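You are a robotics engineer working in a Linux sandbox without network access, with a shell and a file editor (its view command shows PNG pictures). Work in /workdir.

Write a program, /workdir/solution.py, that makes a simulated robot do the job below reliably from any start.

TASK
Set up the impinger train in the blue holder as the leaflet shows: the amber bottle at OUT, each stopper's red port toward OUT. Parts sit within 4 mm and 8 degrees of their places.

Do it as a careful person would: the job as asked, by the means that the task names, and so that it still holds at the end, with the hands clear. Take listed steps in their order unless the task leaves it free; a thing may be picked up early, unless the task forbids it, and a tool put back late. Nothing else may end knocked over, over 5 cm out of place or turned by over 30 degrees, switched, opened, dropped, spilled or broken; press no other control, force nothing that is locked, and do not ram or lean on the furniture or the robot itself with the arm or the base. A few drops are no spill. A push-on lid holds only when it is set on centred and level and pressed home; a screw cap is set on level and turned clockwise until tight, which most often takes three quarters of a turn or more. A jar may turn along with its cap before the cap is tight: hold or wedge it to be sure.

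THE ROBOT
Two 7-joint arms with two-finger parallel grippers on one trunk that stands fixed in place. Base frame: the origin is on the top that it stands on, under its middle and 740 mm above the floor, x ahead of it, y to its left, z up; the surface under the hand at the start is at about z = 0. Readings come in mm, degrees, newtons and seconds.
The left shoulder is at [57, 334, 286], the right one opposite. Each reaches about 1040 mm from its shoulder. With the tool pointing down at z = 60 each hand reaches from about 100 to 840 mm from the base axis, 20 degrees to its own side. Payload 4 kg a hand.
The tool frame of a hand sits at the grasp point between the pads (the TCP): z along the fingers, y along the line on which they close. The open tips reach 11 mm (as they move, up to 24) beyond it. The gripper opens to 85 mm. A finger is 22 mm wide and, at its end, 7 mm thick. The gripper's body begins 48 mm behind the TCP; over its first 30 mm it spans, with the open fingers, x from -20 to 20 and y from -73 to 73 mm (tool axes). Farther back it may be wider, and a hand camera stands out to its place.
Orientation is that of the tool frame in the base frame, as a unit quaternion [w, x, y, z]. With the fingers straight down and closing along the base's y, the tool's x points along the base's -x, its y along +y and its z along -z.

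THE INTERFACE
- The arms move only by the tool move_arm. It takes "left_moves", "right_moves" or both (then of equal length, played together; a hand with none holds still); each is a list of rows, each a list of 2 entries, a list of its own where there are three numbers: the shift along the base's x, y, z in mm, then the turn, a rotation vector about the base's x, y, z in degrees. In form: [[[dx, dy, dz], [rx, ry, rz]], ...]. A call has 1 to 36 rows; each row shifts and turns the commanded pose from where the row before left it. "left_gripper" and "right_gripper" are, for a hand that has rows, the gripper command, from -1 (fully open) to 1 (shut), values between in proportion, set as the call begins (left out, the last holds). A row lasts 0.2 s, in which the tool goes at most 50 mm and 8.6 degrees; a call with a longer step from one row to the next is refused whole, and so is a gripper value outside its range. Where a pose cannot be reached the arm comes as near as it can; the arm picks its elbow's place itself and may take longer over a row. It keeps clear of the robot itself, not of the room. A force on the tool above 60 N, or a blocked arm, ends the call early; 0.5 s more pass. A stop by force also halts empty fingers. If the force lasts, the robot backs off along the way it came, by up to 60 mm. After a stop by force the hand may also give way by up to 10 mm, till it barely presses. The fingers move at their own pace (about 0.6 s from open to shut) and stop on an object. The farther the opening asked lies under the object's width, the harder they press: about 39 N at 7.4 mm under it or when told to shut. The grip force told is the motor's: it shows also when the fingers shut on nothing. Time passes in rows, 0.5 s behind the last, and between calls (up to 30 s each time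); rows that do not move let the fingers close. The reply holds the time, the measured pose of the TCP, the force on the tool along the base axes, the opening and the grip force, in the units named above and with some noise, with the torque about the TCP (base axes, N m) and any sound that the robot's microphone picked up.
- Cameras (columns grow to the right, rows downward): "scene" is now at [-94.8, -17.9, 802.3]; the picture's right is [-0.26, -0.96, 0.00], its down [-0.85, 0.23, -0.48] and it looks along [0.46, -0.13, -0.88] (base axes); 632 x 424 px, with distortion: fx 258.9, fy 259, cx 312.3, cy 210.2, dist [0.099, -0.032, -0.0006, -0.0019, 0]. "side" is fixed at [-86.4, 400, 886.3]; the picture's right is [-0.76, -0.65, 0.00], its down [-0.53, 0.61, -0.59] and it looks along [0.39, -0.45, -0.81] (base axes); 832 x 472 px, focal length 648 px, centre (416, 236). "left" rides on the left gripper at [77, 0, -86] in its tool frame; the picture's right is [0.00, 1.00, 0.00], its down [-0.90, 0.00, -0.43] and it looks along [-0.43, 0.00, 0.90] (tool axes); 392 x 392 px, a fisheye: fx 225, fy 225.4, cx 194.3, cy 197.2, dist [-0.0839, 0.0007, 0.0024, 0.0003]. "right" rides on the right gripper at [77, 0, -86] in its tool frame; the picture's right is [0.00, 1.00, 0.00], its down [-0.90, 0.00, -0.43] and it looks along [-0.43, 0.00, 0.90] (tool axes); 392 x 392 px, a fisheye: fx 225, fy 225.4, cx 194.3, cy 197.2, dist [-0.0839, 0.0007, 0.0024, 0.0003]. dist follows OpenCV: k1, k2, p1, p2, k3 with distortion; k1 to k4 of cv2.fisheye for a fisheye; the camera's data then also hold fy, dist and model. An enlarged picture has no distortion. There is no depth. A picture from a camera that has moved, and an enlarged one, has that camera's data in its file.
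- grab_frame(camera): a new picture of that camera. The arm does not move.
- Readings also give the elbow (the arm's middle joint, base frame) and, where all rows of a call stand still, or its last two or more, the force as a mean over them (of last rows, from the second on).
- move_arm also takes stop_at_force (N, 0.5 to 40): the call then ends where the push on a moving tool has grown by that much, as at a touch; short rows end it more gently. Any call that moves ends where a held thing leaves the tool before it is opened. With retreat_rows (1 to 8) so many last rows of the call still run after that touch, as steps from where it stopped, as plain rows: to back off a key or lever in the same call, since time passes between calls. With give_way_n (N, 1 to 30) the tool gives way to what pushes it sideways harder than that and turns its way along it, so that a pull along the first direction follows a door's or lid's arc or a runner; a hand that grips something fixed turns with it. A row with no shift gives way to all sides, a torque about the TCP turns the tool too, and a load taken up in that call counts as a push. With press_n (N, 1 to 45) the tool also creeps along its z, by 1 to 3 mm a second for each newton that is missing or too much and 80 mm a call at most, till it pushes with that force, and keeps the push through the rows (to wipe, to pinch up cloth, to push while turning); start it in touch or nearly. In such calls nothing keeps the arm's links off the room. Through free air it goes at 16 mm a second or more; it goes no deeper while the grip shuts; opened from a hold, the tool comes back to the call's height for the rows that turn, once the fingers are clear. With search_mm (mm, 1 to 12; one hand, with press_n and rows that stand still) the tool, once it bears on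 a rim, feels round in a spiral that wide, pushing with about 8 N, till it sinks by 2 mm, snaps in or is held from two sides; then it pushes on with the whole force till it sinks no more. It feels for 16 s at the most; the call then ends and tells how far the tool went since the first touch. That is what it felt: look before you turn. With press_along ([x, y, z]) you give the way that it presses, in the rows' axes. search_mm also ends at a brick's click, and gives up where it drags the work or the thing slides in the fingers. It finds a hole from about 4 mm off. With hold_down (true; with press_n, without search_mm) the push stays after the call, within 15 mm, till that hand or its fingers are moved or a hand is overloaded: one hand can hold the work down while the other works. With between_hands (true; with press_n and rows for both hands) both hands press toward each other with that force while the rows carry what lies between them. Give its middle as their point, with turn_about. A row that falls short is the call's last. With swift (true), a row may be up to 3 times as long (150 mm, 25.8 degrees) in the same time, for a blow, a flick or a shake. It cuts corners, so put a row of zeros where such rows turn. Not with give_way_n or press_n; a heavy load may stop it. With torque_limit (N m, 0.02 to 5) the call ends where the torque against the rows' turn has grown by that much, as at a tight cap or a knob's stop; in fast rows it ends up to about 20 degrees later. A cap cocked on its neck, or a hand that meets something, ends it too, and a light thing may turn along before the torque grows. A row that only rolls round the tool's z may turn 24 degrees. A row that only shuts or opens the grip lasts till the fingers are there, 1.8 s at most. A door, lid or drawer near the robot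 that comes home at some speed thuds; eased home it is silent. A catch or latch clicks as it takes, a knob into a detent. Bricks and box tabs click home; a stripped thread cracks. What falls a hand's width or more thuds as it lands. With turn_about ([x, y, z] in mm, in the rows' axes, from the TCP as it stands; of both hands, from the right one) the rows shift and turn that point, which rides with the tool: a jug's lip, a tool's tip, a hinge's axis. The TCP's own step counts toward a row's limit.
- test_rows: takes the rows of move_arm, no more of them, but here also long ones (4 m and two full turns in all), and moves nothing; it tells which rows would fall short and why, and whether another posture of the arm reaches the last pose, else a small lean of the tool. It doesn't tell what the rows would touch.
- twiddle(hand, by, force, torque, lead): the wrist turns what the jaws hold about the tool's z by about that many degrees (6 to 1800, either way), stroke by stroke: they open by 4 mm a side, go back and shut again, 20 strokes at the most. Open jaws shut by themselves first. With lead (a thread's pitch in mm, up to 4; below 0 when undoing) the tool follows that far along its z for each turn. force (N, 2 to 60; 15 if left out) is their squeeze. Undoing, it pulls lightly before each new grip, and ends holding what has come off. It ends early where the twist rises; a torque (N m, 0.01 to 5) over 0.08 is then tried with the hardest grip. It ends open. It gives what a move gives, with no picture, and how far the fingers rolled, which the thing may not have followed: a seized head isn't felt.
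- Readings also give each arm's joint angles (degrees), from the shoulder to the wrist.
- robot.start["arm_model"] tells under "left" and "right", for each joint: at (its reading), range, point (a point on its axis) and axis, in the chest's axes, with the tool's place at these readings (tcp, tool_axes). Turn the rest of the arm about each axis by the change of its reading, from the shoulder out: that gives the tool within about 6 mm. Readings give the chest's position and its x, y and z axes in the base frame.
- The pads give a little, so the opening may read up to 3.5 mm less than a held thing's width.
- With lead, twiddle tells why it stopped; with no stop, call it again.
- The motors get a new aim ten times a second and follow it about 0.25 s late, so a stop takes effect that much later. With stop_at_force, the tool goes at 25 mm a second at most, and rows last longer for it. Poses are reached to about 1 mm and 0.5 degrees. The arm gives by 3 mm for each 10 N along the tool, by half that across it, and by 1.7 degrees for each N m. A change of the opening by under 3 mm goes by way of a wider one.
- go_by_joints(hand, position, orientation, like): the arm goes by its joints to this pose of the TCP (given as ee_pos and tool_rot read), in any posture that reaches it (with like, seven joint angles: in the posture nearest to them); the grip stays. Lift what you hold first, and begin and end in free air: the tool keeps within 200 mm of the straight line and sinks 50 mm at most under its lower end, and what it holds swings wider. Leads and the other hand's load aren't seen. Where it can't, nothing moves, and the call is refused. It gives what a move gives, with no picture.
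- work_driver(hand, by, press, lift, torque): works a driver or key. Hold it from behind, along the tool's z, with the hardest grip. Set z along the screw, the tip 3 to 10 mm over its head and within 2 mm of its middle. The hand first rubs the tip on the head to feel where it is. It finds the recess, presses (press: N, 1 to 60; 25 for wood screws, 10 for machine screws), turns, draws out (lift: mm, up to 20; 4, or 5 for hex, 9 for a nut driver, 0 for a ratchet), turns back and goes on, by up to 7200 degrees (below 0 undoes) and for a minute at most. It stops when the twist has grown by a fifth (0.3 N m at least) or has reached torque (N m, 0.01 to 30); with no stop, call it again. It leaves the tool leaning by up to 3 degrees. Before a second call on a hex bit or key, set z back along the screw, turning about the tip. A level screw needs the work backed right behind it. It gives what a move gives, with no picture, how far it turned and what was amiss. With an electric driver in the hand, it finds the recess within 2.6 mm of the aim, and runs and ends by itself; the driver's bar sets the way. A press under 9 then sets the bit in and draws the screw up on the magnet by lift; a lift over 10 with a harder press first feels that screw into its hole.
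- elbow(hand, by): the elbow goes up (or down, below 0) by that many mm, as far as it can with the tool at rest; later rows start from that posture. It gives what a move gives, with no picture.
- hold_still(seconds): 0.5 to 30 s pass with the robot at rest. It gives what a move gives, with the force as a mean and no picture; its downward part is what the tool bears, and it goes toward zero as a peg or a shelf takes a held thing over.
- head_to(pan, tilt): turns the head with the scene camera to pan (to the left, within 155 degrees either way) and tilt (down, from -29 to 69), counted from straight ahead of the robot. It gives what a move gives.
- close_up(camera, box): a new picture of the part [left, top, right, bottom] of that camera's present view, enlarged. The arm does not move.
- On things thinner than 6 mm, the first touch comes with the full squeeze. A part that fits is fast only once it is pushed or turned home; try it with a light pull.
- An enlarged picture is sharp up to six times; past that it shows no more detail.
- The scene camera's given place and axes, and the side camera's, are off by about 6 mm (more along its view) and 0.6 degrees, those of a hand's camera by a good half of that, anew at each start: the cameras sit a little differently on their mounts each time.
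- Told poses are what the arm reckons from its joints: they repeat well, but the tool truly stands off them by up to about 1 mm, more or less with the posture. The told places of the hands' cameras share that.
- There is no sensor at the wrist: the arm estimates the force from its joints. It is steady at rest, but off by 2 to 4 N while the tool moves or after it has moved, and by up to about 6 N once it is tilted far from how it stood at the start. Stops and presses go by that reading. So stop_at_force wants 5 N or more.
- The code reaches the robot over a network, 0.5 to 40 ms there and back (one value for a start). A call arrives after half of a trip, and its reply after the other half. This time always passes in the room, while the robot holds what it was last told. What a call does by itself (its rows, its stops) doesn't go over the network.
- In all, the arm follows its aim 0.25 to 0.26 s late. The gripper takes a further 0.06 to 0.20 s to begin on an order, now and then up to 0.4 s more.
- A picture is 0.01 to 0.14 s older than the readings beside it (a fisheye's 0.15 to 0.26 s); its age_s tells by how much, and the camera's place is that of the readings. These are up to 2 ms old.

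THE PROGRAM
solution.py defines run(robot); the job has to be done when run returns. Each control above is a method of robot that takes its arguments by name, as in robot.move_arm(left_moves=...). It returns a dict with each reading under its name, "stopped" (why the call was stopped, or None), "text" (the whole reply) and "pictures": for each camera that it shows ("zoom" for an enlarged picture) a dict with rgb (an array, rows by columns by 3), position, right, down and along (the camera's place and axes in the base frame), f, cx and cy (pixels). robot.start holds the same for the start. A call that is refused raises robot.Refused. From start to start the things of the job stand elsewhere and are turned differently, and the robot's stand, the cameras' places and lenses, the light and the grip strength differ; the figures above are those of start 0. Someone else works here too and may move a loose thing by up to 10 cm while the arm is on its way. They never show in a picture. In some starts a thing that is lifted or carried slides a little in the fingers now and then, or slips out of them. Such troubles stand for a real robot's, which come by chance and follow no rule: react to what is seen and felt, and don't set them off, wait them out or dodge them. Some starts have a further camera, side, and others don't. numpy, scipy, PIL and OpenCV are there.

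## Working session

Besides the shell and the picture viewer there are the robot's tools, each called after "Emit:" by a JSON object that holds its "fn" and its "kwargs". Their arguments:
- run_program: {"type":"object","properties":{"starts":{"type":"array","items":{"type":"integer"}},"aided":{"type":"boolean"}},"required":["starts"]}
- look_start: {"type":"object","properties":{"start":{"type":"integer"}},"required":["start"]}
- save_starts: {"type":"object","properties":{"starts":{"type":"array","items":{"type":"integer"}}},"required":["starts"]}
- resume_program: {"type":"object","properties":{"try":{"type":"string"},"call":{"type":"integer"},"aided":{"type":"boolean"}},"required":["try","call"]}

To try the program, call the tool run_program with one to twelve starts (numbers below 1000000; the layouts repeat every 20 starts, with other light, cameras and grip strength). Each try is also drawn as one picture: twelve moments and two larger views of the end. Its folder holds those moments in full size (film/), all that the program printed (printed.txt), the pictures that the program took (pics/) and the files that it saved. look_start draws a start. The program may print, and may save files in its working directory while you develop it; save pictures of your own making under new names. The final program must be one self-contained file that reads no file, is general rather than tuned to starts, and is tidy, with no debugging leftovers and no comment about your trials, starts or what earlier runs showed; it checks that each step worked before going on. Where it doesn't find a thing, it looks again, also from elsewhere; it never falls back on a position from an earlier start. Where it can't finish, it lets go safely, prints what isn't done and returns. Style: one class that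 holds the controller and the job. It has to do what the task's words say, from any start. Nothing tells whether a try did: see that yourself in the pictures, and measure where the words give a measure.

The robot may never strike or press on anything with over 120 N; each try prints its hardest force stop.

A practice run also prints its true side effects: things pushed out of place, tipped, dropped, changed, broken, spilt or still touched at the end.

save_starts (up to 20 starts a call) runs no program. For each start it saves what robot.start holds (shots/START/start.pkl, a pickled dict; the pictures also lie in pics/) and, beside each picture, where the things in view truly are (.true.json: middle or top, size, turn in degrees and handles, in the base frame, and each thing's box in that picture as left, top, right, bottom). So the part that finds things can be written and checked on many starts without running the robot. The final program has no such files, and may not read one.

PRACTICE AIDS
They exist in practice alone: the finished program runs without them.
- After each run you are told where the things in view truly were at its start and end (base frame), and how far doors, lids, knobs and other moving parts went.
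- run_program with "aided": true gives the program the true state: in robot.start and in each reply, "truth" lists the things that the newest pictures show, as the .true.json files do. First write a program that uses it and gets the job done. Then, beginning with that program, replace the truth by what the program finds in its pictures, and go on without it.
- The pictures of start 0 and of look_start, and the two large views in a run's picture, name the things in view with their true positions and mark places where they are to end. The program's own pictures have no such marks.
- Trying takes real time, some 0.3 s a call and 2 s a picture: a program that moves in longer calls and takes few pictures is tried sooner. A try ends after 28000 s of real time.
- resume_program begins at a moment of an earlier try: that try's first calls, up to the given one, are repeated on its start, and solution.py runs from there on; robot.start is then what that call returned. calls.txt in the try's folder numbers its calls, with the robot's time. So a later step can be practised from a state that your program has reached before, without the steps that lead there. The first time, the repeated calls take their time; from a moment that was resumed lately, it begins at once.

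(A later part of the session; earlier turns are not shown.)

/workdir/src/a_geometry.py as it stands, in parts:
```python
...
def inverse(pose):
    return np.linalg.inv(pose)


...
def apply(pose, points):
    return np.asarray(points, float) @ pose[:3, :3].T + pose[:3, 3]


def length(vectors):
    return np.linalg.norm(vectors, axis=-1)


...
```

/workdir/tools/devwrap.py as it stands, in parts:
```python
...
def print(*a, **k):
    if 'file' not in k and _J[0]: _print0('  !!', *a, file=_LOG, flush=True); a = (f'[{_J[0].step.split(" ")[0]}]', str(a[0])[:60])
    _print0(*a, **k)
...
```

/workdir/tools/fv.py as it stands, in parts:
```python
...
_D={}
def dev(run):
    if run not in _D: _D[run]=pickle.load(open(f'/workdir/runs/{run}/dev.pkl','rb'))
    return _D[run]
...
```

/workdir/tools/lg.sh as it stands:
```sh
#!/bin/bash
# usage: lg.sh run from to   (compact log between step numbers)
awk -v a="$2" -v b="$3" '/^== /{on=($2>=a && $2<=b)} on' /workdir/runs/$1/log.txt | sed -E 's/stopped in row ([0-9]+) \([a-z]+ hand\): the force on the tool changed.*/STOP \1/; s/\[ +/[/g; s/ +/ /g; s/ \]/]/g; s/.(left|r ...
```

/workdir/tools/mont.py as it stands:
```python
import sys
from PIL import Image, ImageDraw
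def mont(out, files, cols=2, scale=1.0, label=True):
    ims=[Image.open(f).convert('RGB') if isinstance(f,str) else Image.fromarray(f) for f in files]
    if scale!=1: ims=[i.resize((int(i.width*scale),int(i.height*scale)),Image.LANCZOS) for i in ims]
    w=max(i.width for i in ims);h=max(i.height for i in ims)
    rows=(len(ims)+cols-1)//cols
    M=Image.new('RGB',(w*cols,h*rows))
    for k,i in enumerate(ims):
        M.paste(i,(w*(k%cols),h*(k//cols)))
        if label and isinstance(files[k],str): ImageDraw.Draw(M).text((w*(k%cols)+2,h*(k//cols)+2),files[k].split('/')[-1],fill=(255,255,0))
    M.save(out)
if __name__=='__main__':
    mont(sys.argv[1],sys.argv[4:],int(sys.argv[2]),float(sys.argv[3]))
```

```bash
cd /workdir; cat > tools/t31.py <<'E'
exec(open('tools/fv.py').read().split("if __name__")[0])
import collections, os
key = {'clear bottle': 'clear', 'amber bottle': 'amber', 'dip tube': 'dip', 'glass bend': 'bend', 'inlet filter': 'filter', 'hose barb': 'barb','stopper':'stopper'}
B=[];GB=[]
for d in sorted(glob.glob('runs/0*')):
    run=d.split('/')[-1]
    if int(run[:3])<int(sys.argv[1]) or not os.path.exists(d+'/dev.pkl'): continue
    D=dev(run); T={}; cur=[]
    for c in D['calls']:
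        cur=c[3].get('truth',cur); T[c[0]]=cur
    for f in D['fits']:
        n=f['n'][-1]
        if f['name']=='note':
            close=bool(f['step'])
            for name,pose,s in f['finds']:
                c=apply(pose,[0,0,{'clear':50,'amber':50,'dip':58,'filter':23,'barb':23}.get(key[name],20)])
                ts=[t for t in T[n] if key[name] in t['name']]
                e=min([length(c-t['centre']) for t in ts],default=999)
                if name=='hose barb' and not ts: B.append((run[2:],n,'L' if pose[2,2]<.9 else 'U',close,round(s,2),c[:2].round().astype(int).tolist())); continue
                if e>12 and s>0.46: print('false',run,n,name,'L' if pose[2,2]<.9 else 'U',round(s,2),c.round(),round(e),'from holder',apply(inverse(f['holder']),c)[:2].round())
                if e<12 and s<0.45 and close: print('  faint true',run,n,name,'L' if pose[2,2]<.9 else 'U',round(s,2),f['step'])
        elif f['who']=='grip' and f['reach'][0]==7 and f['name']=='hose barb': GB.append((run[2:],n,round(f['score'],2)))
    _D.clear()
print([b for b in B if b[0][0]=='1' and b[3]]); print(GB)
E
python tools/t31.py 8; python - <<'E'
exec(open('/workdir/tools/dev.py').read())
import json
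for s in range(20):
    fs=glob.glob(f'/workdir/shots/{s}/pics/*.true.json')
    if s==0: print(fs)
E
```

```text
  faint true 008_start0 222 dip tube U 0.38 9 fill dip tube try 1
  faint true 008_start19 110 clear bottle U 0.35 3 fill amber bottle try 1
false 008_start19 335 clear bottle L 0.51 [ 604. -621.   18.] 649 from holder [611. 289.]
false 008_start19 360 clear bottle U 0.65 [346. 696.  50.] 614 from holder [-706.   32.]
false 008_start19 360 amber bottle U 0.56 [347. 623.  50.] 726 from holder [-633.   32.]
false 008_start19 360 clear bottle U 0.54 [419. 696.  50.] 622 from holder [-706.  104.]
false 008_start19 360 clear bottle U 0.51 [272. 696.  50.] 614 from holder [-706.  -43.]
false 008_start19 360 clear bottle L 0.48 [303. 865.  18.] 783 from holder [-875.  -11.]
false 008_start19 360 clear bottle U 0.48 [417. 623.  50.] 550 from holder [-633.  103.]
false 008_start19 360 clear bottle L 0.47 [301. 772.  18.] 691 from holder [-782.  -14.]
false 008_start19 366 amber bottle U 0.51 [344. 590.  50.] 694 from holder [-600.   29.]
false 008_start19 366 clear bottle U 0.5 [271. 515.  50.] 434 from holder [-525.  -44.]
false 008_start19 378 clear bottle L 0.82 [327. -65.  18.] 46 from holder [55. 13.]
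false 008_start19 378 clear bottle L 0.78 [327. -25.  18.] 43 from holder [15. 13.]
false 008_start19 378 clear bottle L 0.72 [327.  23.  18.] 40 from holder [-33.  12.]
false 008_start19 378 clear bottle L 0.49 [299.  84.  18.] 41 from holder [-94. -16.]
false 008_start19 380 clear bottle L 0.47 [530.  19.  18.] 218 from holder [-29. 215.]
false 008_start19 383 clear bottle L 0.6 [335. -86.  18.] 62 from holder [76. 20.]
false 008_start19 393 clear bottle L 0.58 [333. -90.  18.] 64 from holder [80. 18.]
false 008_start19 397 clear bottle L 0.53 [333. -93.  18.] 66 from holder [83. 18.]
false 008_start19 401 clear bottle L 0.6 [333. -90.  18.] 64 from holder [80. 19.]
false 008_start19 405 clear bottle L 0.61 [333. -90.  18.] 64 from holder [80. 19.]
false 008_start19 413 clear bottle L 0.48 [ 700. -549.   18.] 638 from holder [539. 385.]
false 008_start19 420 clear bottle L 0.47 [ 535. -195.   18.] 270 from holder [185. 220.]
  faint true 008_start19 420 inlet filter L 0.38 15 fill inlet filter try 5
false 008_start19 428 clear bottle L 0.74 [330.  -4.  18.] 48 from holder [-6. 16.]
false 008_start19 428 clear bottle L 0.71 [331. -58.  18.] 44 from holder [48. 16.]
false 008_start19 428 clear bottle L 0.69 [302.  43.  18.] 46 from holder [-53. -13.]
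false 008_start19 432 clear bottle L 0.48 [ 536. -196.   18.] 272 from holder [186. 221.]
false 008_start19 437 clear bottle L 0.64 [314.  67.  18.] 41 from holder [-77.  -0.]
false 008_start19 439 clear bottle L 0.72 [301.  67.  18.] 44 from holder [-77. -14.]
false 008_start19 456 clear bottle L 0.47 [647. 662.  18.] 668 from holder [-672.  332.]
false 008_start19 458 clear bottle L 0.59 [550. 661.  18.] 626 from holder [-672.  235.]
false 008_start19 458 clear bottle U 0.53 [449. 602.  50.] 536 from holder [-612.  134.]
false 008_start19 458 clear bottle U 0.48 [449. 676.  50.] 608 from holder [-686.  135.]
false 008_start19 460 clear bottle U 0.55 [263. 527.  50.] 447 from holder [-537.  -52.]
false 008_start19 460 clear bottle U 0.51 [262. 675.  50.] 595 from holder [-685.  -53.]
false 008_start19 462 clear bottle L 0.48 [-72. 651.  18.] 689 from holder [-661. -387.]
false 008_start19 466 clear bottle U 0.55 [293. 822.  50.] 740 from holder [-832.  -21.]
false 008_start19 466 clear bottle L 0.5 [293. 775.  18.] 693 from holder [-785.  -22.]
false 008_start19 466 clear bottle L 0.47 [292. 866.  18.] 785 from holder [-876.  -23.]
false 008_start19 468 clear bottle L 0.47 [552. 813.  18.] 768 from holder [-823.  237.]
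false 008_start19 479 clear bottle L 0.5 [ 529. -183.   18.] 259 from holder [173. 214.]
false 008_start19 479 clear bottle L 0.49 [ 332. -107.   18.] 78 from holder [97. 17.]
false 008_start3 54 clear bottle U 0.48 [273. 106.  50.] 206 from holder [-517.  -37.]
  faint true 008_start3 74 clear bottle U 0.44 1 fill clear bottle try 1
  faint true 008_start5 152 clear bottle U 0.34 4 fill stopper try 1
  faint true 008_start5 269 dip tube U 0.43 9 fill dip tube try 1
false 008_start5 359 clear bottle L 0.71 [ 331. -268.   18.] 49 from holder [60. 16.]
false 008_start5 359 clear bottle L 0.68 [ 330. -223.   18.] 45 from holder [15. 16.]
false 008_start5 379 clear bottle L 0.83 [ 329. -190.   18.] 42 from holder [-18.  14.]
false 008_start5 379 clear bottle L 0.79 [ 329. -270.   18.] 50 from holder [62. 14.]
false 008_start7 38 inlet filter L 0.54 [470. -84.  11.] 16 from holder [-26. 155.]
  faint true 008_start7 232 dip tube U 0.42 8 fill dip tube try 1
  faint true 009_start1 192 dip tube U 0.44 8 fill dip tube try 1
  faint true 009_start13 202 dip tube U 0.43 8 fill dip tube try 1
  faint true 009_start13 218 dip tube U 0.43 9 fill dip tube try 1
  faint true 009_start13 218 dip tube U 0.42 9 fill dip tube try 1
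  faint true 009_start13 234 dip tube U 0.42 10 fill dip tube try 1
  faint true 009_start13 250 dip tube U 0.43 11 fill dip tube try 1
  faint true 009_start13 358 inlet filter U 0.31 15 fill inlet filter try 2
  faint true 009_start13 428 inlet filter U 0.36 15 fill inlet filter try 2
false 009_start16 53 clear bottle U 0.47 [228. 411.  50.] 284 from holder [-521.  -86.]
false 009_start16 55 clear bottle U 0.46 [280. 398.  50.] 292 from holder [-508.  -34.]
false 009_start18 55 inlet filter L 0.47 [289. 329.  11.] 370 from holder [-387.   26.]
false 009_start18 196 inlet filter L 0.52 [ 327. -640.   11.] 600 from holder [580.  61.]
  faint true 009_start18 323 inlet filter U 0.34 14 fill glass bend try 1
false 009_start18 372 inlet filter L 0.46 [ 356. -677.   11.] 639 from holder [617.  89.]
false 009_start18 397 inlet filter L 0.48 [ 178. -647.   11.] 621 from holder [587. -88.]
false 009_start18 397 inlet filter L 0.47 [ 491. -647.   11.] 634 from holder [588. 224.]
false 009_start18 426 inlet filter L 0.48 [ 353. -684.   11.] 646 from holder [624.  87.]
  faint true 009_start19 167 inlet filter L 0.34 6 fill stopper try 1
false 009_start4 32 clear bottle U 0.47 [233. 610.  50.] 274 from holder [-518.  -79.]
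  faint true 009_start5 78 stopper U 0.45 1 fill clear bottle try 1
  faint true 009_start5 196 dip tube U 0.41 8 fill dip tube try 1
false 009_start8 53 clear bottle U 0.55 [195. 558.  50.] 237 from holder [-518.  -68.]
  faint true 011_start1 212 dip tube U 0.42 9 fill dip tube try 1
  faint true 011_start1 212 dip tube U 0.39 9 fill dip tube try 1
false 011_start12 30 clear bottle U 0.47 [277. 604.  50.] 378 from holder [-515.  -39.]
false 011_start12 107 clear bottle U 0.48 [272. 612.  50.] 383 from holder [-521.  -43.]
false 011_start16 53 clear bottle U 0.47 [227. 409.  50.] 282 from holder [-519.  -87.]
false 011_start17 34 inlet filter L 0.49 [ 412. -101.   11.] 20 from holder [40. 98.]
false 011_start17 53 clear bottle U 0.46 [235. 438.  50.] 289 from holder [-500.  -77.]
  faint true 011_start17 199 dip tube U 0.43 8 fill dip tube try 1
false 011_start18 55 clear bottle U 0.48 [196. 440.  50.] 323 from holder [-498.  -68.]
  faint true 011_start18 61 inlet filter U 0.35 0 fill clear bottle try 1
  faint true 011_start18 130 inlet filter U 0.31 4 fill stopper try 1
  faint true 011_start18 208 inlet filter U 0.32 7 fill stopper try 1
  faint true 011_start18 347 inlet filter U 0.32 15 fill inlet filter try 1
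false 011_start22 32 clear bottle U 0.47 [232. 608.  50.] 216 from holder [-517.  -83.]
  faint true 011_start5 218 dip tube U 0.42 9 fill dip tube try 1
false 011_start8 53 clear bottle U 0.58 [193. 559.  50.] 238 from holder [-519.  -70.]
[('1_start1', 77, 'L', True, np.float64(0.41), [428, -253]), ('1_start1', 160, 'L', True, np.float64(0.36), [183, -700]), ('1_start1', 177, 'U', True, np.float64(0.43), [201, -380]), ('1_start1', 313, 'U', True, np.float64(0.51), [202, -377]), ('1_start1', 331, 'U', True, np.float64(0.49), [202, -376]), ('1_start11', 173, 'U', True, np.float64(0.64), [257, -313]), ('1_start11', 224, 'U', True, np.float64(0.56), [256, -312]), ('1_start11', 374, 'U', True, np.float64(0.46), [258, -312]), ('1_start11', 386, 'U', True, np.float64(0.52), [256, -311]), ('1_start11', 388, 'U', True, np.float64(0.54), [256, -312]), ('1_start12', 97, 'L', True, np.float64(0.36), [195, 99]), ('1_start12', 136, 'L', True, np.float64(0.32), [459, -233]), ('1_start14', 145, 'L', True, np.float64(0.44), [385, -198]), ('1_start14', 260, 'L', True, np.float64(0.31), [159, -374]), ('1_start14', 310, 'L', True, np.float64(0.48), [385, -199]), ('1_start14', 327, 'L', True, np.float64(0.51), [384, -201]), ('1_start16', 59, 'U', True, np.float64(0.47), [360, -35]), ('1_start16', 59, 'L', True, np.float64(0.41), [231, -196]), ('1_start16', 65, 'U', True, np.float64(0.51), [360, -36]), ('1_start16', 283, 'U', True, np.float64(0.51), [360, -37]), ('1_start16', 325, 'U', True, np.float64(0.46), [359, -36]), ('1_start16', 342, 'U', True, np.float64(0.44), [360, -36]), ('1_start17', 96, 'L', True, np.float64(0.38), [252, 0]), ('1_start17', 281, 'U', True, np.float64(0.46), [469, -238]), ('1_start17', 313, 'U', True, np.float64(0.65), [470, -237]), ('1_start17', 330, 'U', True,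 np.float64(0.52), [469, -238]), ('1_start18', 61, 'U', True, np.float64(0.53), [356, -49]), ('1_start18', 130, 'U', True, np.float64(0.59), [356, -49]), ('1_start18', 201, 'U', True, np.float64(0.61), [356, -49]), ('1_start18', 205, 'U', True, np.float64(0.44), [357, -50]), ('1_start18', 208, 'U', True, np.float64(0.51), [354, -47]), ('1_start18', 210, 'U', True, np.float64(0.56), [354, -47]), ('1_start18', 299, 'U', True, np.float64(0.58), [354, -47]), ('1_start18', 331, 'U', True, np.float64(0.56), [354, -47]), ('1_start18', 347, 'U', True, np.float64(0.66), [354, -47]), ('1_start18', 363, 'U', True, np.float64(0.59), [354, -48]), ('1_start22', 158, 'U', True, np.float64(0.53), [171, -99]), ('1_start22', 221, 'U', True, np.float64(0.54), [171, -100]), ('1_start22', 302, 'U', True, np.float64(0.67), [171, -99]), ('1_start22', 370, 'U', True, np.float64(0.47), [172, -100]), ('1_start27', 331, 'U', True, np.float64(0.61), [449, -278]), ('1_start3', 151, 'L', True, np.float64(0.47), [491, -617]), ('1_start3', 191, 'L', True, np.float64(0.42), [491, -621]), ('1_start3', 201, 'L', True, np.float64(0.5), [491, -619]), ('1_start3', 290, 'L', True, np.float64(0.54), [492, -618]), ('1_start3', 359, 'L', True, np.float64(0.49), [492, -619]), ('1_start3', 374, 'L', True, np.float64(0.5), [424, -366]), ('1_start5', 370, 'U', True, np.float64(0.47), [344, -659]), ('1_start8', 328, 'U', True, np.float64(0.52), [461, -261])]
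[('9_start10', 327, 0.62), ('9_start13', 451, 0.57), ('9_start14', 335, 0.41), ('9_start14', 341, 0.42), ('9_start14', 347, 0.41), ('9_start14', 353, 0.41), ('9_start14', 359, 0.41), ('9_start14', 365, 0.41), ('9_start14', 371, 0.42), ('9_start15', 340, 0.6), ('9_start16', 346, 0.61), ('9_start16', 415, 0.55), ('9_start16', 430, 0.62), ('9_start19', 378, 0.56), ('9_start3', 338, 0.62), ('9_start3', 358, 0.61), ('9_start4', 335, 0.57), ('1_start1', 333, 0.57), ('1_start11', 376, 0.58), ('1_start11', 392, 0.57), ('1_start14', 329, 0.58), ('1_start16', 61, 0.35), ('1_start16', 344, 0.6), ('1_start17', 334, 0.56), ('1_start18', 365, 0.61), ('1_start22', 372, 0.59), ('1_start27', 333, 0.57), ('1_start3', 361, 0.67), ('1_start3', 376, 0.67), ('1_start5', 372, 0.57), ('1_start8', 330, 0.55)]
['/workdir/shots/0/pics/000_side.true.json', '/workdir/shots/0/pics/000_scene.true.json', '/workdir/shots/0/pics/000_right.true.json', '/workdir/shots/0/pics/000_left.true.json']
```

```bash
cd /workdir; python tools/fv.py 011_start8 53 011_start18 55 011_start16 53 59 61 011_start18 347 011_start17 34 011_start12 163; cat > tools/t32.py <<'E'
exec(open('tools/fv.py').read().split("if __name__")[0])
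import collections, os
R=collections.defaultdict(list); seen=set()
for d in sorted(glob.glob('runs/0*'))[::-1]:
    run=d.split('/')[-1]; lay=int(run.split('start')[1])%20
    if lay in seen or not os.path.exists(d+'/dev.pkl'): continue
    D=dev(run); fs=[f for f in D['fits'] if f['name']=='note' and f['step']]
    if not fs: continue
    seen.add(lay); f=fs[0]; H=f['holder']
    for name,pose,s in f['loose']:
        if s>0.5: R[name].append((lay,*apply(inverse(H),pose[:3,3])[:2].round().astype(int).tolist()))
    _D.clear()
print(sorted(seen))
for k,v in R.items():
    v=np.array(v); r=length(v[:,1:]); print(k,len(v),'x',v[:,1].min(),v[:,1].max(),'y',v[:,2].min(),v[:,2].max(),'far',v[np.argsort(-r)[:4]].tolist())
E
python tools/t32.py
```

```text
[0, 1, 2, 3, 4, 5, 6, 7, 8, 10, 11, 12, 13, 14, 15, 16, 17, 18, 19]
stopper 74 x -332 462 y -201 284 far [[1, 462, 45], [3, 432, 155], [2, 437, 85], [8, 441, -43]]
hose barb 12 x -9 464 y -162 196 far [[0, 463, -112], [15, 464, 75], [8, 301, 196], [4, 261, 136]]
inlet filter 17 x -97 398 y -223 156 far [[3, 398, -223], [8, 311, -83], [11, 182, 140], [4, 55, 156]]
glass bend 57 x -156 466 y -203 253 far [[18, 466, 37], [5, 414, -198], [2, 436, -128], [0, 427, 134]]
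dip tube 76 x -373 -367 y -32 94 far [[14, -373, 94], [17, -372, 93], [19, -372, 92], [8, -371, 94]]
clear bottle 57 x -519 16 y -266 145 far [[8, -519, -70], [7, -370, -166], [6, -283, -196], [15, -217, -266]]
amber bottle 19 x -315 -178 y -127 87 far [[15, -315, -50], [1, -300, -103], [6, -286, -127], [0, -279, 87]]
```

View /workdir/tmp/a.png

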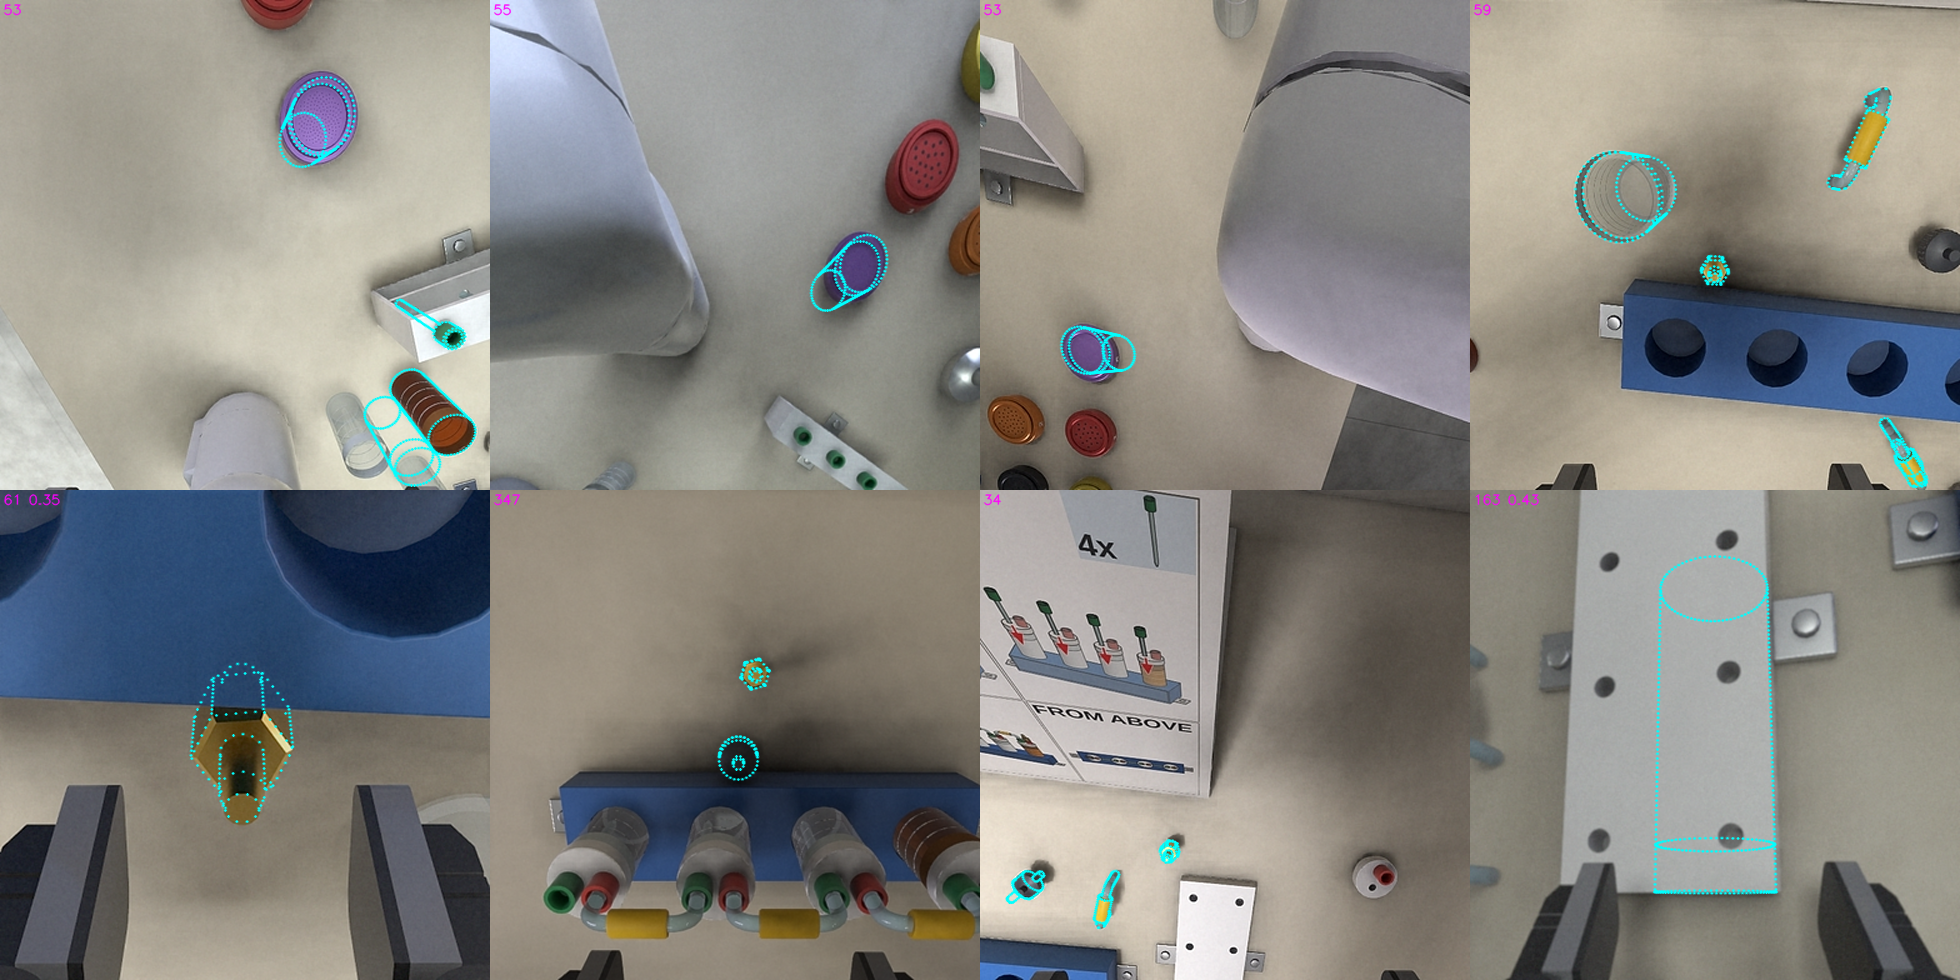

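```bash
cd /workdir; tools/lg.sh 011_start11 3 3 | cut -c1-200
```

```text
== 3 fill amber bottle try 1 real 593 cpu 55
115 t282 r 35 [5.5 309.7 123] {g-0.41} -> [320.9 269.2 257] F [-0.1 -1.1 0.5] w 60.4 0.1 
 note #116 amber(301,268):92 dip(285,360):77 dip(325,360):71 dip(365,360):68
 take amber bottle [301.4 268.4 0] right cost 50 lean 0/0 w 36
117 t284 r 6 [-18.9 -0.6 -129.8] {g-0.18} -> [302.1 268.1 127.2] F [-1.2 1.6 1.8] w 50.5 0.0 
 fit #118 grip amber bottle s 0.75 d [0.2 -0.1 0] r [0 0 0] c [301.2 268.4 50] err [-0.8 0.4 0] yaw 0.0/17.0 tilt 0.0/0
119 t288 r 13 [-0.5 0.1 -40] {saf9} -> [301.2 268.4 87.1] F [2.1 -0.7 0.4] w 50.5 0.0 
 fit #120 grip amber bottle s 0.71 d [0.5 -0.2 0] r [0 0 0] c [300.6 268.4 50] err [-1.4 0.4 0] yaw 0.0/17.0 tilt 0.0/0
121 t289 r 4 [0 0 0] {g0.36} -> [301.2 268.5 87.4] F [2.3 0 0.1] w 34.6 36.1 
122 t291 r 6 [0 0 40] -> [301.4 269.1 127.8] F [0.4 -0.2 -0.6] w 34.6 36.0 
123 t299 r 36 [-20.7 -306.9 113] -> [280.5 -37.6 240.6] F [0.5 0.2 0.5] w 34.6 36.0 
124 t300 r 4 [-1.2 -3.8 -15] -> [279.5 -42.1 225.3] F [0.7 0.1 1.1] w 34.6 36.5 
 fit #125 check_grip amber bottle s 0.54 d [-1.1 0.1 -0.1] r [0 -2 0] c [279.8 -43.1 187.8] err [-0.2 -1.1 5.8] yaw 120.3/135.0 tilt 2.0/0
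 fit #125 aim holder s 0.83 d [0.5 0 0] r [0 0 0] c [313.7 -9 20] yaw -90.1 tilt 0.0
126 t308 r 36 [33.1 -58.1 -90] {saf9} -> [313.2 -99.7 135.8] F [-0.1 -1.5 1.1] w 34.6 36.3 
 fit #127 check_grip amber bottle s 0.52 d [-1.8 0.5 -0.2] r [0.1 -0.7 0] c [314.4 -102.8 98.3] err [0.4 -1.8 6.3] yaw 119.9/135.0 tilt 1.1/2
 fit #127 aim holder s 0.77 d [0 0.4 0] r [0 0 -0.2] c [314.3 -8.8 20] yaw -90.3 tilt 0.0
128 t313 r 28 [0.3 0.5 -56.5] {saf12} -> [313.5 -100.5 99.9] F [1 -3.2 3.6] w 34.6 35.9 STOP 18
129 t330 r 3 [0 0 0] {'press_n': 15, 'search_mm': 3} -> [312.5 -104.8 99.9] F [-1.2 4 4.7] w 34.6 36.4 the right tool went since the first touch: [-1.1, -4.2, -0.3]
 !! the amber bottle does not go in
130 t333 r 12 [0 0 130] -> [314.1 -107.1 226.8] F [0.9 2.8 0.5] w 34.6 36.0 
== 3 fill amber bottle try 2 real 736 cpu 58
131 t335 r 8 [-34.7 66.8 -1.3] -> [279.1 -40 225.4] F [2.8 -2 0.6] w 34.6 36.1 
 fit #132 check_grip amber bottle s 0.57 d [-0.8 0 -0.1] r [0.2 -2.4 0] c [279.5 -40.9 187.9] err [0.5 -0.9 5.9] yaw 119.7/135.0 tilt 1.8/0
 fit #132 aim holder s 0.82 d [-0.2 0.3 0] r [0 0 0.2] c [314.3 -8.6 20] yaw -90.1 tilt 0.0
133 t344 r 36 [33.7 -59.6 -90] {saf9} -> [312.6 -99 136.1] F [1.5 -1.8 3.6] w 34.6 36.0 
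134 t344 r 1 [0 0 0] {saf9} -> [312.6 -99 136] F [1.5 -1.5 3.3] w 34.6 36.5 
 fit #135 check_grip amber bottle s 0.54 d [-1.6 0.2 -0.2] r [0.2 -1 0] c [314.1 -102.1 98.5] err [1.1 -2.1 5.5] yaw 119.7/135.0 tilt 1.6/2
 fit #135 aim holder s 0.77 d [-0.2 -0.4 0] r [0 0 -0.2] c [314.1 -8.6 20] yaw -90.3 tilt 0.0
136 t347 r 28 [-0.2 0 -56.7] {saf12} -> [313.2 -100.2 135.8] F [2.6 -1.6 2.6] w 34.6 36.1 STOP 7
137 t351 r 3 [0 0 0] {'press_n': 15, 'search_mm': 4} -> [314.8 -102.8 99.1] F [3 -1.5 -0.3] w 34.6 36.2 stopped in row 3 (right hand): it sank and bears again, or is held from two sides; the commanded
 !! the amber bottle does not go in
138 t354 r 12 [0 0 130] -> [314.8 -102.5 228.7] F [2.3 0.1 -0.7] w 34.6 36.7 
== 3 fill amber bottle try 3 real 774 cpu 60
139 t356 r 8 [-35.8 62.4 -3.4] -> [279.3 -41.2 225.3] F [1.1 -1 -1.6] w 34.6 35.6 
 fit #140 check_grip amber bottle s 0.55 d [-0.8 0.2 -0.2] r [0.6 -2.2 0] c [279.8 -42.3 187.7] err [0.8 -1.3 5.7] yaw 119.9/135.0 tilt 1.3/1
 fit #140 aim holder s 0.83 d [0.4 0.3 0] r [0 0 0.2] c [314.2 -9 20] yaw -90.1 tilt 0.0
141 t364 r 36 [33.8 -59.6 -90] {saf9} -> [312 -99.5 135.6] F [0.7 1 0.5] w 34.6 35.9 
142 t365 r 1 [0 0 0] {saf9} -> [312.1 -99.5 135.5] F [0.6 1.1 0.9] w 34.6 36.1 
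 fit #143 check_grip amber bottle s 0.59 d [-1.7 0.2 -0.3] r [0.2 -0.7 0] c [313.9 -102.5 97.9] err [0.9 -1.5 4.9] yaw 120.0/135.0 tilt 1.5/2
 fit #143 aim holder s 0.78 d [0 -0.2 0] r [0 0 -0.1] c [314.2 -9.1 20] yaw -90.3 tilt 0.0
144 t367 r 28 [0.2 -0.1 -56.4] {saf12} -> [312.7 -100 136.3] F [1.8 -1.1 0.3] w 34.6 35.9 STOP 6
145 t373 r 3 [0 0 0] {'press_n': 15, 'search_mm': 5} -> [315.5 -102.6 99.4] F [0 2.4 3.2] w 34.6 36.6 stopped in row 3 (right hand): it sank and bears again, or is held from two sides; the commanded p
 !! the amber bottle does not go in
146 t376 r 12 [0 0 130] -> [315.4 -102.5 228.8] F [3.4 1.6 -1.8] w 34.6 36.6 
== 3 fill amber bottle try 4 real 813 cpu 61
 set down [164 -48.4 0] up [0 0 1]
147 t384 r 15 [-152.5 56.4 -111.5] -> [163.2 -46.4 117.6] F [1.5 -1.8 0.9] w 34.6 36.0 
 fit #148 check_grip amber bottle s 0.61 d [-0.6 1.3 -0.3] r [0 -2.1 0] c [162.5 -48 79.9] err [-0.5 -1 4.9] yaw 120.0/135.0 tilt 1.2/1
149 t387 r 10 [1.2 0.1 -26] {saf9} -> [164 -46.1 93.7] F [1.2 -2.6 5.4] w 34.6 36.7 
150 t388 r 12 [0 0 -12] {saf6} -> [164 -46.4 93.7] F [0.8 -1 0.1] w 34.6 36.2 STOP 4
151 t390 r 3 [0 0 0] {g-0.0} -> [164.1 -45.9 93.7] F [-0.1 0.5 -0.9] w 43.2 0.1 
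152 t392 r 7 [-0.7 1.4 40] -> [164 -44.4 133.4] F [0.1 1.8 -0.4] w 43.2 0.1 
== 3 fill amber bottle try 5 real 839 cpu 66
153 t394 r 6 [-9.4 13.6 123.4] {g-0.41} -> [153.7 -30.9 257] F [1.8 -0.2 0.9] w 60.1 0.0 
 note #154 amber(164,-48):85 glass(135,-133):65 glass(228,-105):63
 take amber bottle [163.7 -47.8 0] right cost 36 lean 0/0 w 36
155 t404 r 36 [9.7 -16.8 -123.1] {g-0.18} -> [163.8 -47.1 132.7] F [0.9 -0.7 -0.6] w 50.2 0.0 
156 t405 r 2 [0 0 -6.7] {g-0.18} -> [164 -46.9 126.6] F [0.5 1.1 1.5] w 50.2 0.1 
 fit #157 grip amber bottle s 0.75 d [0.9 -0.1 0] r [0 0 0] c [164.5 -48.2 50] err [-0.5 0.8 0] yaw 0.0/135.0 tilt 0.0/0
158 t408 r 12 [0.7 -0.8 -39.6] {saf9} -> [164.7 -48.3 86.6] F [1.8 0.2 0.3] w 50.2 0.0 
 fit #159 grip amber bottle s 0.71 d [0.5 -0.2 0] r [0 0 0] c [164.4 -48.7 50] err [-0.6 0.3 0] yaw 0.0/135.0 tilt 0.0/0
160 t409 r 4 [0 0 0] {g0.36} -> [164.7 -48.3 86.9] F [0.9 0.3 0.9] w 36.0 29.7 
161 t411 r 6 [0 0 40] -> [164.3 -48 126.4] F [1.9 -0.2 -1.4] w 36.0 28.9 
162 t419 r 36 [107.1 6.5 113.1] -> [271.7 -42 239.8] F [3.1 2.1 -0.2] w 36.0 28.6 
163 t421 r 6 [8.3 -1 -15] -> [280 -42.8 225.2] F [1.5 2.6 -0.5] w 36.0 29.5 
 fit #164 check_grip amber bottle s 0.76 d [1.2 0.4 0.2] r [-0.3 -0.8 0] c [279.2 -41.9 188.5] err [-0.8 1.1 0.5] yaw 104.9/-120.0 tilt 0.9/0
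 fit #164 aim holder s 0.82 d [-0.3 0.7 0] r [0 0 0.2] c [314.5 -8.6 20] yaw -90.1 tilt 0.0
165 t429 r 36 [35.1 -59.1 -90.3] {saf9} -> [314.3 -101.6 134.8] F [2.3 -0.2 -1.3] w 36.0 29.6 
166 t429 r 1 [0 0 0] {saf9} -> [314.3 -101.5 134.9] F [2.8 -0.2 -1.3] w 36.0 29.6 
 fit #167 check_grip amber bottle s 0.74 d [1.7 0.2 0.4] r [-0.3 -0.4 0] c [313.4 -100.9 98.4] err [-1.6 1.1 0.4] yaw 105.0/-120.0 tilt 0.5/1
 fit #167 aim holder s 0.77 d [-0.4 -0.4 0] r [0 0 -0.2] c [314.4 -8.5 20] yaw -90.3 tilt 0.0
168 t435 r 28 [0.1 -0.7 -56.8] {saf12} -> [314.8 -102.2 92.9] F [1.6 -0.7 1.2] w 36.0 29.7 STOP 23
169 t436 r 3 [0 0 0] {g-0.04} -> [314.8 -102.2 92.8] F [1.3 0 0] w 43.9 0.0 
170 t438 r 7 [0 0.3 40] -> [315.1 -102 133] F [2.2 -0.2 -0.3] w 43.9 0.1 
 fit #171 shows_seated amber bottle s 0.81 d [-0.1 -0.7 0] r [0 0 0] c [313.8 -102.2 56] err [-1.2 0.8 0] yaw 105.0/-120.0 tilt 0.0/0
```

```bash
cd /workdir; for r in 011_start3 011_start11 011_start16 011_start18 011_start22; do echo "#### $r"; grep -n -B7 '!!' runs/$r/log.txt | grep -v 'amber' | sed -E 's/stopped in row ([0-9]+) \([a-z]+ hand\): the force on the tool changed.*/STOP \1/; s/\[ +/[/g; s/ +/ /g; s/ \]/]/g; s/.(left|right)_gripper.: /g/; s/.stop_at_force.: /saf/; s/, .press_along.: \[0, 0, -1\]//; s/ move / /; s/-0\. /0 /g; s/-0\.\]/0]/g; s/\. / /g; s/\.\]/]/g' | cut -c1-190 | tail -32; done
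```

```text
#### 011_start3
138- take stopper [441.8 -278.2 0] right cost 49 lean 0/0 w 38
139-126 t282 r 6 [0 0 90.2] -> [446.6 -264 339.5] F [0.6 0 2.2] w 60.3 0.0 
140-127 t286 r go_b 0 -> [474.3 -259.3 399.7] F [-0.9 0.2 0.6] w 60.3 0.1 
141-128 t289 r 11 [-32.5 -18.9 -324.8] {g-0.22} -> [440.9 -278.3 74.5] F [0.3 0.7 1.7] w 52.4 0.1 
142- fit #129 grip stopper s 0.76 d [-0.6 0.6 0] r [0 0 -1.8] c [442.6 -278.2 20] err [-1.4 0.8 0] yaw -175.1/-175.0 tilt 0.0/0
143-130 t292 r 13 [1.1 0 -39.9] {saf9} -> [442.1 -278.5 34.9] F [1.2 0.7 2] w 52.4 0.1 
144- fit #131 grip stopper s 0.12 d [-2.6 2 0] r [0 0 -0.7] c [445.8 -279 20] err [1.8 78 0] yaw -175.8/-157.0 tilt 0.0/0
145: !! the stopper is not between the fingers
--
365-309 t686 r 13 [0 1.2 -40.1] {saf9} -> [398.5 -819.1 48.4] F [1.4 0.5 1.6] w 25.6 0.0 
366- fit #310 grip glass bend s 0.66 d [0 -0.1 0] r [0 0 -0.1] c [397.8 -819.2 20] err [-1.2 0.8 0] yaw 73.7/73.0 tilt 0.0/0
367-311 t688 r 4 [0 0 0] {g0.93} -> [398.5 -819.1 48.4] F [1.4 0.5 1.8] w 12.0 31.2 
368-312 t689 r 6 [0 0 40] -> [398.3 -819.5 88] F [1.7 0.2 0.4] w 12.0 31.8 
369-313 t694 r 20 [-84.2 454.1 149.4] -> [313.6 -365.9 237.2] F [0.4 -0.4 1.4] w 12.0 31.5 
370- fit #314 check_grip glass bend s 0.41 d [0.3 -0.8 0] r [0 -1.7 1.7] c [314.4 -365.5 208.8] err [-1.6 0.5 -1.2] yaw 92.5/90.0 tilt 1.7/6
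371- fit #314 recheck glass bend s 0.58 d [0.7 1.4 -0.2] r [-5.9 -0.3 1.4] c [313.7 -365.5 208.7] err [-2.3 0.5 -1.3] yaw 92.2/90.0 tilt 5.9/6
372: !! the glass bend slid in the fingers
--
492-404 t875 r 7 [-2.1 152.1 -0.1] {g-1.0} -> [294.3 -309.8 226.9] F [0.1 -0.3 1.9] w 85.3 0.2 
493-== 35 inspect inlet filter try 1 real 1570 cpu 114
494- fit #405 shows_seated inlet filter s 0.69 d [0.5 -0.1 0] r [-0.2 -0.1 0] c [314.4 -309.7 145] err [-1.6 -0.7 0] yaw 105.5/-87.0 tilt 0.2/0
495-406 t877 r 8 [4.4 -183.8 0] {g-1.0} -> [299.6 -494.2 227.4] F [1.1 1.7 -0.5] w 85.3 0.0 
496-== 36 inspect hose barb try 2 real 1573 cpu 114
497- fit #407 shows_seated hose barb s 0.62 d [0.5 1.6 0] r [0.3 0.8 0.5] c [314 -510.7 145] yaw 86.6 tilt 0.8
498-408 t881 r 12 [0.8 -125.9 192.9] -> [299.8 -620.1 420.3] F [1.3 -0.2 1.6] w 85.3 0.1 
499: !! the train is set up
#### 011_start11
158-141 t364 r 36 [33.8 -59.6 -90] {saf9} -> [312 -99.5 135.6] F [0.7 1 0.5] w 34.6 35.9 
159-142 t365 r 1 [0 0 0] {saf9} -> [312.1 -99.5 135.5] F [0.6 1.1 0.9] w 34.6 36.1 
161- fit #143 aim holder s 0.78 d [0 -0.2 0] r [0 0 -0.1] c [314.2 -9.1 20] yaw -90.3 tilt 0.0
162-144 t367 r 28 [0.2 -0.1 -56.4] {saf12} -> [312.7 -100 136.3] F [1.8 -1.1 0.3] w 34.6 35.9 STOP 6
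163-145 t373 r 3 [0 0 0] {'press_n': 15, 'search_mm': 5} -> [315.5 -102.6 99.4] F [0 2.4 3.2] w 34.6 36.6 stopped in row 3 (right hand): it sank and bears again, or is held from two sides; t
--
417- fit #345 check_grip glass bend s 0.44 d [-0.5 -0.4 -0.1] r [4.1 -0.6 0.4] c [313.7 -25.9 209.2] err [0.7 0.1 -0.8] yaw 91.9/92.0 tilt 3.8/6
418- fit #345 recheck glass bend s 0.51 d [-0.3 -1.2 -0.2] r [6.6 -1.1 -0.7] c [313.9 -25.6 209.1] err [0.9 0.4 -0.9] yaw 90.8/92.0 tilt 6.3/6
419- fit #345 aim fitted s 0.67 d [0.2 -0.3 0] r [0 0 -0.6] c [314.9 -40 114] err [0.9 1 0] yaw -89.9/-90.0 tilt 0.0/0
420- fit #345 aim fitted s 0.84 d [0.5 -0.5 0] r [0 0 0.7] c [315.8 -100.6 114] err [0.8 1.4 0] yaw -89.2/-90.0 tilt 0.0/0
421-346 t817 l 24 [-0.3 -43.9 -50.1] {saf9} -> [314.6 -69.4 186.7] F [-2.3 2.2 -0.4] w 11.9 26.0 
422- fit #347 check_grip glass bend s 0.30 d [-1.1 -0.8 0] r [1.3 -2.1 -0.1] c [317 -71.1 159.5] err [2 -0.1 -0.5] yaw 90.9/91.0 tilt 3.2/3
423- fit #347 recheck glass bend s 0.57 d [-0.1 -1.5 -0.2] r [6.5 -0.8 -0.8] c [316.4 -70.4 159.2] err [1.4 0.6 -0.8] yaw 90.1/91.0 tilt 2.5/3
424: !! the glass bend slid in the fingers
--
463-375 t884 l 26 [21.2 -2.3 -165.4] {g0.29} -> [258.1 -311.1 79.2] F [-0.3 1.1 -0.7] w 30.4 0.2 
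464- fit #376 grip hose barb s 0.58 d [1.3 -0.9 0] r [0 0 1.8] c [259 -312.4 23] yaw 33.6 tilt 0.0
465-377 t888 l 13 [1.3 -0.9 -39.8] {saf9} -> [259.3 -311.9 39.6] F [-0.4 2.4 0.9] w 30.4 0.0 
466- fit #378 grip hose barb s 0.66 d [0.3 0 0] r [0 0 -0.9] c [258.9 -312.7 23] yaw 32.6 tilt 0.0
467-379 t889 l 2 [-0.2 -0.5 0.1] {saf9} -> [259.1 -312.9 39.7] F [-1.4 1.5 1.9] w 30.4 0.0 
468-380 t890 l 4 [0 0 0] {g0.84} -> [259.1 -312.9 39.6] F [-1.8 2.3 2.3] w 15.5 29.3 
469-381 t892 l 6 [0 0 40] -> [259 -312.4 80] F [-0.1 0.3 -4] w 6.3 0.0 
470: !! the hose barb left the fingers
--
523-== 35 inspect inlet filter try 1 real 1680 cpu 124
524- fit #423 shows_seated inlet filter s 0.70 d [0.8 0.3 0] r [0.3 0.1 0] c [315.3 93.7 145] err [0.3 1.7 0] yaw 104.8/-170.0 tilt 0.3/0
525-424 t981 l 18 [-0.5 512.9 193] -> [300.3 619.3 420.1] F [-0.1 0.7 -3.3] w 85.1 0.1 
526-425 t985 r 17 [1.6 497.3 -193] {g-1.0} -> [301.2 -122.4 226.9] F [2.2 -0.6 -0.1] w 85.1 0.0 
527-== 36 inspect hose barb try 2 real 1690 cpu 125
528- fit #426 shows_seated hose barb s 0.64 d [0.3 0.1 0] r [-0.5 0.2 -0.1] c [314.6 -110.8 145] yaw 90.6 tilt 0.6
529-427 t990 r 17 [-1.4 -497.6 193] -> [300.1 -620.5 420.3] F [2.3 -1.3 1.1] w 85.1 0.1 
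530: !! the train is set up
#### 011_start16
65- room? hose barb [359.9 -35.9 0] later True None cost inf
66- room? hose barb [359.9 -35.9 0] later False left cost 159
67-58 t118 l 13 [-185.2 -368.1 -66.3] {g-0.41} -> [339.4 -38.3 245.2] F [-0.9 1.2 -0.8] w 60.1 0.0 
68- note #59 glass(437,-107):74 clear(399,11):72 glass(243,-185):68 hose(360,-35):47 hose_L(248,-181):41
69- take hose barb [359.7 -35.2 0] left cost 140 lean 0/0 w 16
70-60 t128 l 31 [19.9 2.9 -165.5] {g0.29} -> [359.1 -36.3 79.8] F [-0.3 -0.2 -0.1] w 30.0 0.1 
71- fit #61 grip hose barb s 0.35 d [0.3 0.4 0] r [0 0 5.7] c [360 -34.8 23] yaw 38.4 tilt 0.0
72: !! the hose barb is not where it was
--
382- fit #308 aim fitted s 0.67 d [-0.8 -0.1 0] r [0 0 -0.4] c [315.1 -141.3 114] err [-0.9 0.7 0] yaw -90.6/-90.0 tilt 0.0/0
383- fit #308 aim fitted s 0.89 d [-1.3 1.1 0] r [0 0 -1.9] c [315.1 -202 114] err [-0.9 0 0] yaw -91.9/-91.0 tilt 0.0/0
384-309 t708 l 24 [-0.4 -43.1 -50] {saf9} -> [315.6 -171.6 186.7] F [-0.6 0.8 -0.8] w 12.1 18.3 
385- fit #310 check_grip glass bend s 0.58 d [0.1 0.8 -0.1] r [-1.8 -0.9 1.2] c [314.8 -171.5 159] err [-1.2 0.5 -1] yaw 91.1/90.0 tilt 0.8/1
386- fit #310 aim fitted s 0.17 d [1.9 3 0] r [0 0 1.9] c [317.8 -143.1 114] err [1.8 -1.1 0] yaw -88.7/-90.0 tilt 0.0/0
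387- fit #310 aim fitted s 0.74 d [-0.3 -0.3 0] r [0 0 0.3] c [314.8 -201.6 114] err [-1.2 0.4 0] yaw -91.7/-91.0 tilt 0.0/0
388-311 t714 l 23 [0.8 0.2 -31.5] {saf12} -> [315.6 -172.5 180] F [-0.8 1.1 -0.4] w 12.1 18.0 STOP 14
389: !! the glass bend does not go in
390-312 t716 l 9 [0 0 90] -> [316.3 -171.6 269.8] F [-0.4 1 -1.6] w 12.1 17.9 
391-== 14 fill glass bend try 2 real 1335 cpu 108
392-313 t718 l 4 [1.3 44.6 -33.3] -> [318.1 -126.6 236.4] F [0.4 1.1 -0.4] w 12.1 18.0 
393- fit #314 check_grip glass bend s 0.35 d [0.5 0 0] r [-1 -0.4 1.7] c [317.5 -126.3 208.8] err [-2.5 0.7 -2.2] yaw 90.2/89.0 tilt 1.1/10
394- fit #314 recheck glass bend s 0.60 d [0.9 0.4 -0.1] r [-11.4 -2.1 1] c [319.6 -125.6 208.8] err [-0.4 1.4 -2.2] yaw 89.7/89.0 tilt 9.5/10
395: !! the glass bend slid in the fingers
--
472-371 t832 r 7 [5.1 158.5 0.1] {g-1.0} -> [302.4 -24.6 226.7] F [0.9 0.2 0.2] w 85.0 0.0 
473-== 35 inspect inlet filter try 1 real 1536 cpu 128
474- fit #372 shows_seated inlet filter s 0.75 d [-0.2 -0.4 0] r [0.5 0.3 0] c [315 -10 145] err [0 -1 0] yaw -45.1/156.0 tilt 0.6/0
475-373 t835 r 8 [-5.9 -194.3 0.1] {g-1.0} -> [296.5 -218.9 226.5] F [1 1.6 1.2] w 85.0 0.0 
476-== 36 inspect hose barb try 1 real 1540 cpu 129
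477- fit #374 shows_seated hose barb s 0.64 d [0.3 0.8 0] r [-0.3 0.5 -0.6] c [315 -211.2 145] yaw -31.4 tilt 0.6
478-375 t839 r 14 [3.4 -401.2 193.2] -> [299.9 -620.1 420.3] F [1.4 0.4 0.8] w 85.0 0.0 
479: !! the train is set up
#### 011_start18
167- fit #144 shows_seated stopper s 0.70 d [0.2 -0.1 0] r [0 0 0.4] c [266.3 31.7 114] err [0.3 -0.3 0] yaw -89.7/-90.0 tilt 0.0/0
168-== 5 fill stopper try 1 real 743 cpu 59
169-145 t325 l 14 [139.3 241.8 80.5] {g-0.41} -> [405.4 273.5 250] F [0.4 -1.7 0.2] w 60.3 0.1 
170- note #146 stopp(419,273):79 dip(356,309):77
171- take stopper [419.1 273.1 0] left cost 37 lean 0/0 w 38
172-147 t327 l 7 [13.7 -0.4 -174.9] {g-0.22} -> [418.8 273.1 74.6] F [0.7 0.1 0.9] w 52.5 0.1 
173- fit #148 grip stopper s 0.11 d [-6.2 4 0] r [0 0 2.1] c [412.3 274.9 20] err [-92.7 -5.1 0] yaw 46.3/45.0 tilt 0.0/0
174: !! the stopper is not where it was
--
486-395 t858 r 7 [4.2 161.7 0] {g-1.0} -> [255.6 28.1 227] F [0.3 0.2 0.3] w 84.9 0.2 
487-== 35 inspect inlet filter try 1 real 1513 cpu 114
488- fit #396 shows_seated inlet filter s 0.77 d [-0.6 0.8 0.1] r [0.5 0.2 0] c [264.6 43 145.1] err [-1.4 1 0.1] yaw -74.8/-156.0 tilt 0.5/0
489-397 t860 r 8 [-6.1 -198.5 0] {g-1.0} -> [249.1 -170.5 227] F [0 0.2 0.3] w 84.9 0.0 
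490-== 36 inspect hose barb try 1 real 1516 cpu 115
491- fit #398 shows_seated hose barb s 0.63 d [0.2 0.4 0] r [-0.8 0.6 0.2] c [264.7 -159.3 145] yaw 31.3 tilt 1.0
492-399 t864 r 16 [50.7 -449.4 193] -> [299.4 -620.2 420.4] F [-0.6 1.3 -0.3] w 84.9 0.1 
493: !! the train is set up
#### 011_start22
143-130 t307 l go_b 0 -> [478.7 302.6 400.4] F [-2.3 0.9 -2.2] w 60.5 0.0 
144-131 t310 l 11 [-53.8 -6.8 -325.5] {g-0.22} -> [425.3 296.1 74.6] F [-1.3 1 2] w 52.5 0.1 
145- fit #132 grip stopper s 0.80 d [0.5 1.4 0] r [0 0 0.2] c [426.3 295.3 20] err [1.3 1.3 0] yaw -174.4/-175.0 tilt 0.0/0
146-133 t313 l 13 [1.2 -0.6 -39.9] {saf9} -> [426.6 295.1 34.7] F [-1.7 0.9 1.2] w 52.5 0.1 
147- fit #134 grip stopper s 0.71 d [0.3 -0.2 0] r [0 0 0.2] c [425.9 295.3 20] err [0.9 1.3 0] yaw -174.2/-175.0 tilt 0.0/0
148-135 t315 l 4 [0 0 0] {g0.32} -> [426.6 295 34.7] F [-1.5 0.8 1.2] w 37.6 19.9 
149-136 t317 l 6 [0 0 40] -> [426.7 295.2 74.9] F [-2.4 1.1 -0.5] w 26.9 0.0 
150: !! the stopper left the fingers
--
485-399 t878 l 7 [-8.3 158.4 -0.1] {g-1.0} -> [295.1 201.9 227] F [-1.3 1 1] w 85.1 0.0 
486-== 35 inspect inlet filter try 1 real 1557 cpu 127
487- fit #400 shows_seated inlet filter s 0.71 d [0.1 -0.2 0] r [-0.4 0.3 0] c [314.5 192.8 145] err [0.5 0.8 0] yaw 104.9/-127.0 tilt 0.5/0
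488-401 t881 l 8 [9.5 -195.5 0] {g-1.0} -> [304.9 6.3 227.1] F [-1.8 0.2 0.4] w 85.1 0.1 
489-== 36 inspect hose barb try 1 real 1561 cpu 128
490- fit #402 shows_seated hose barb s 0.63 d [0.6 -0.1 0] r [0.6 0.5 -0.5] c [316.5 -10.1 145] yaw 89.3 tilt 0.8
491-403 t886 l 21 [-4.9 613.8 193] -> [299.7 620.4 419.9] F [-0.5 0.8 0] w 85.1 0.1 
492: !! the train is set up
```

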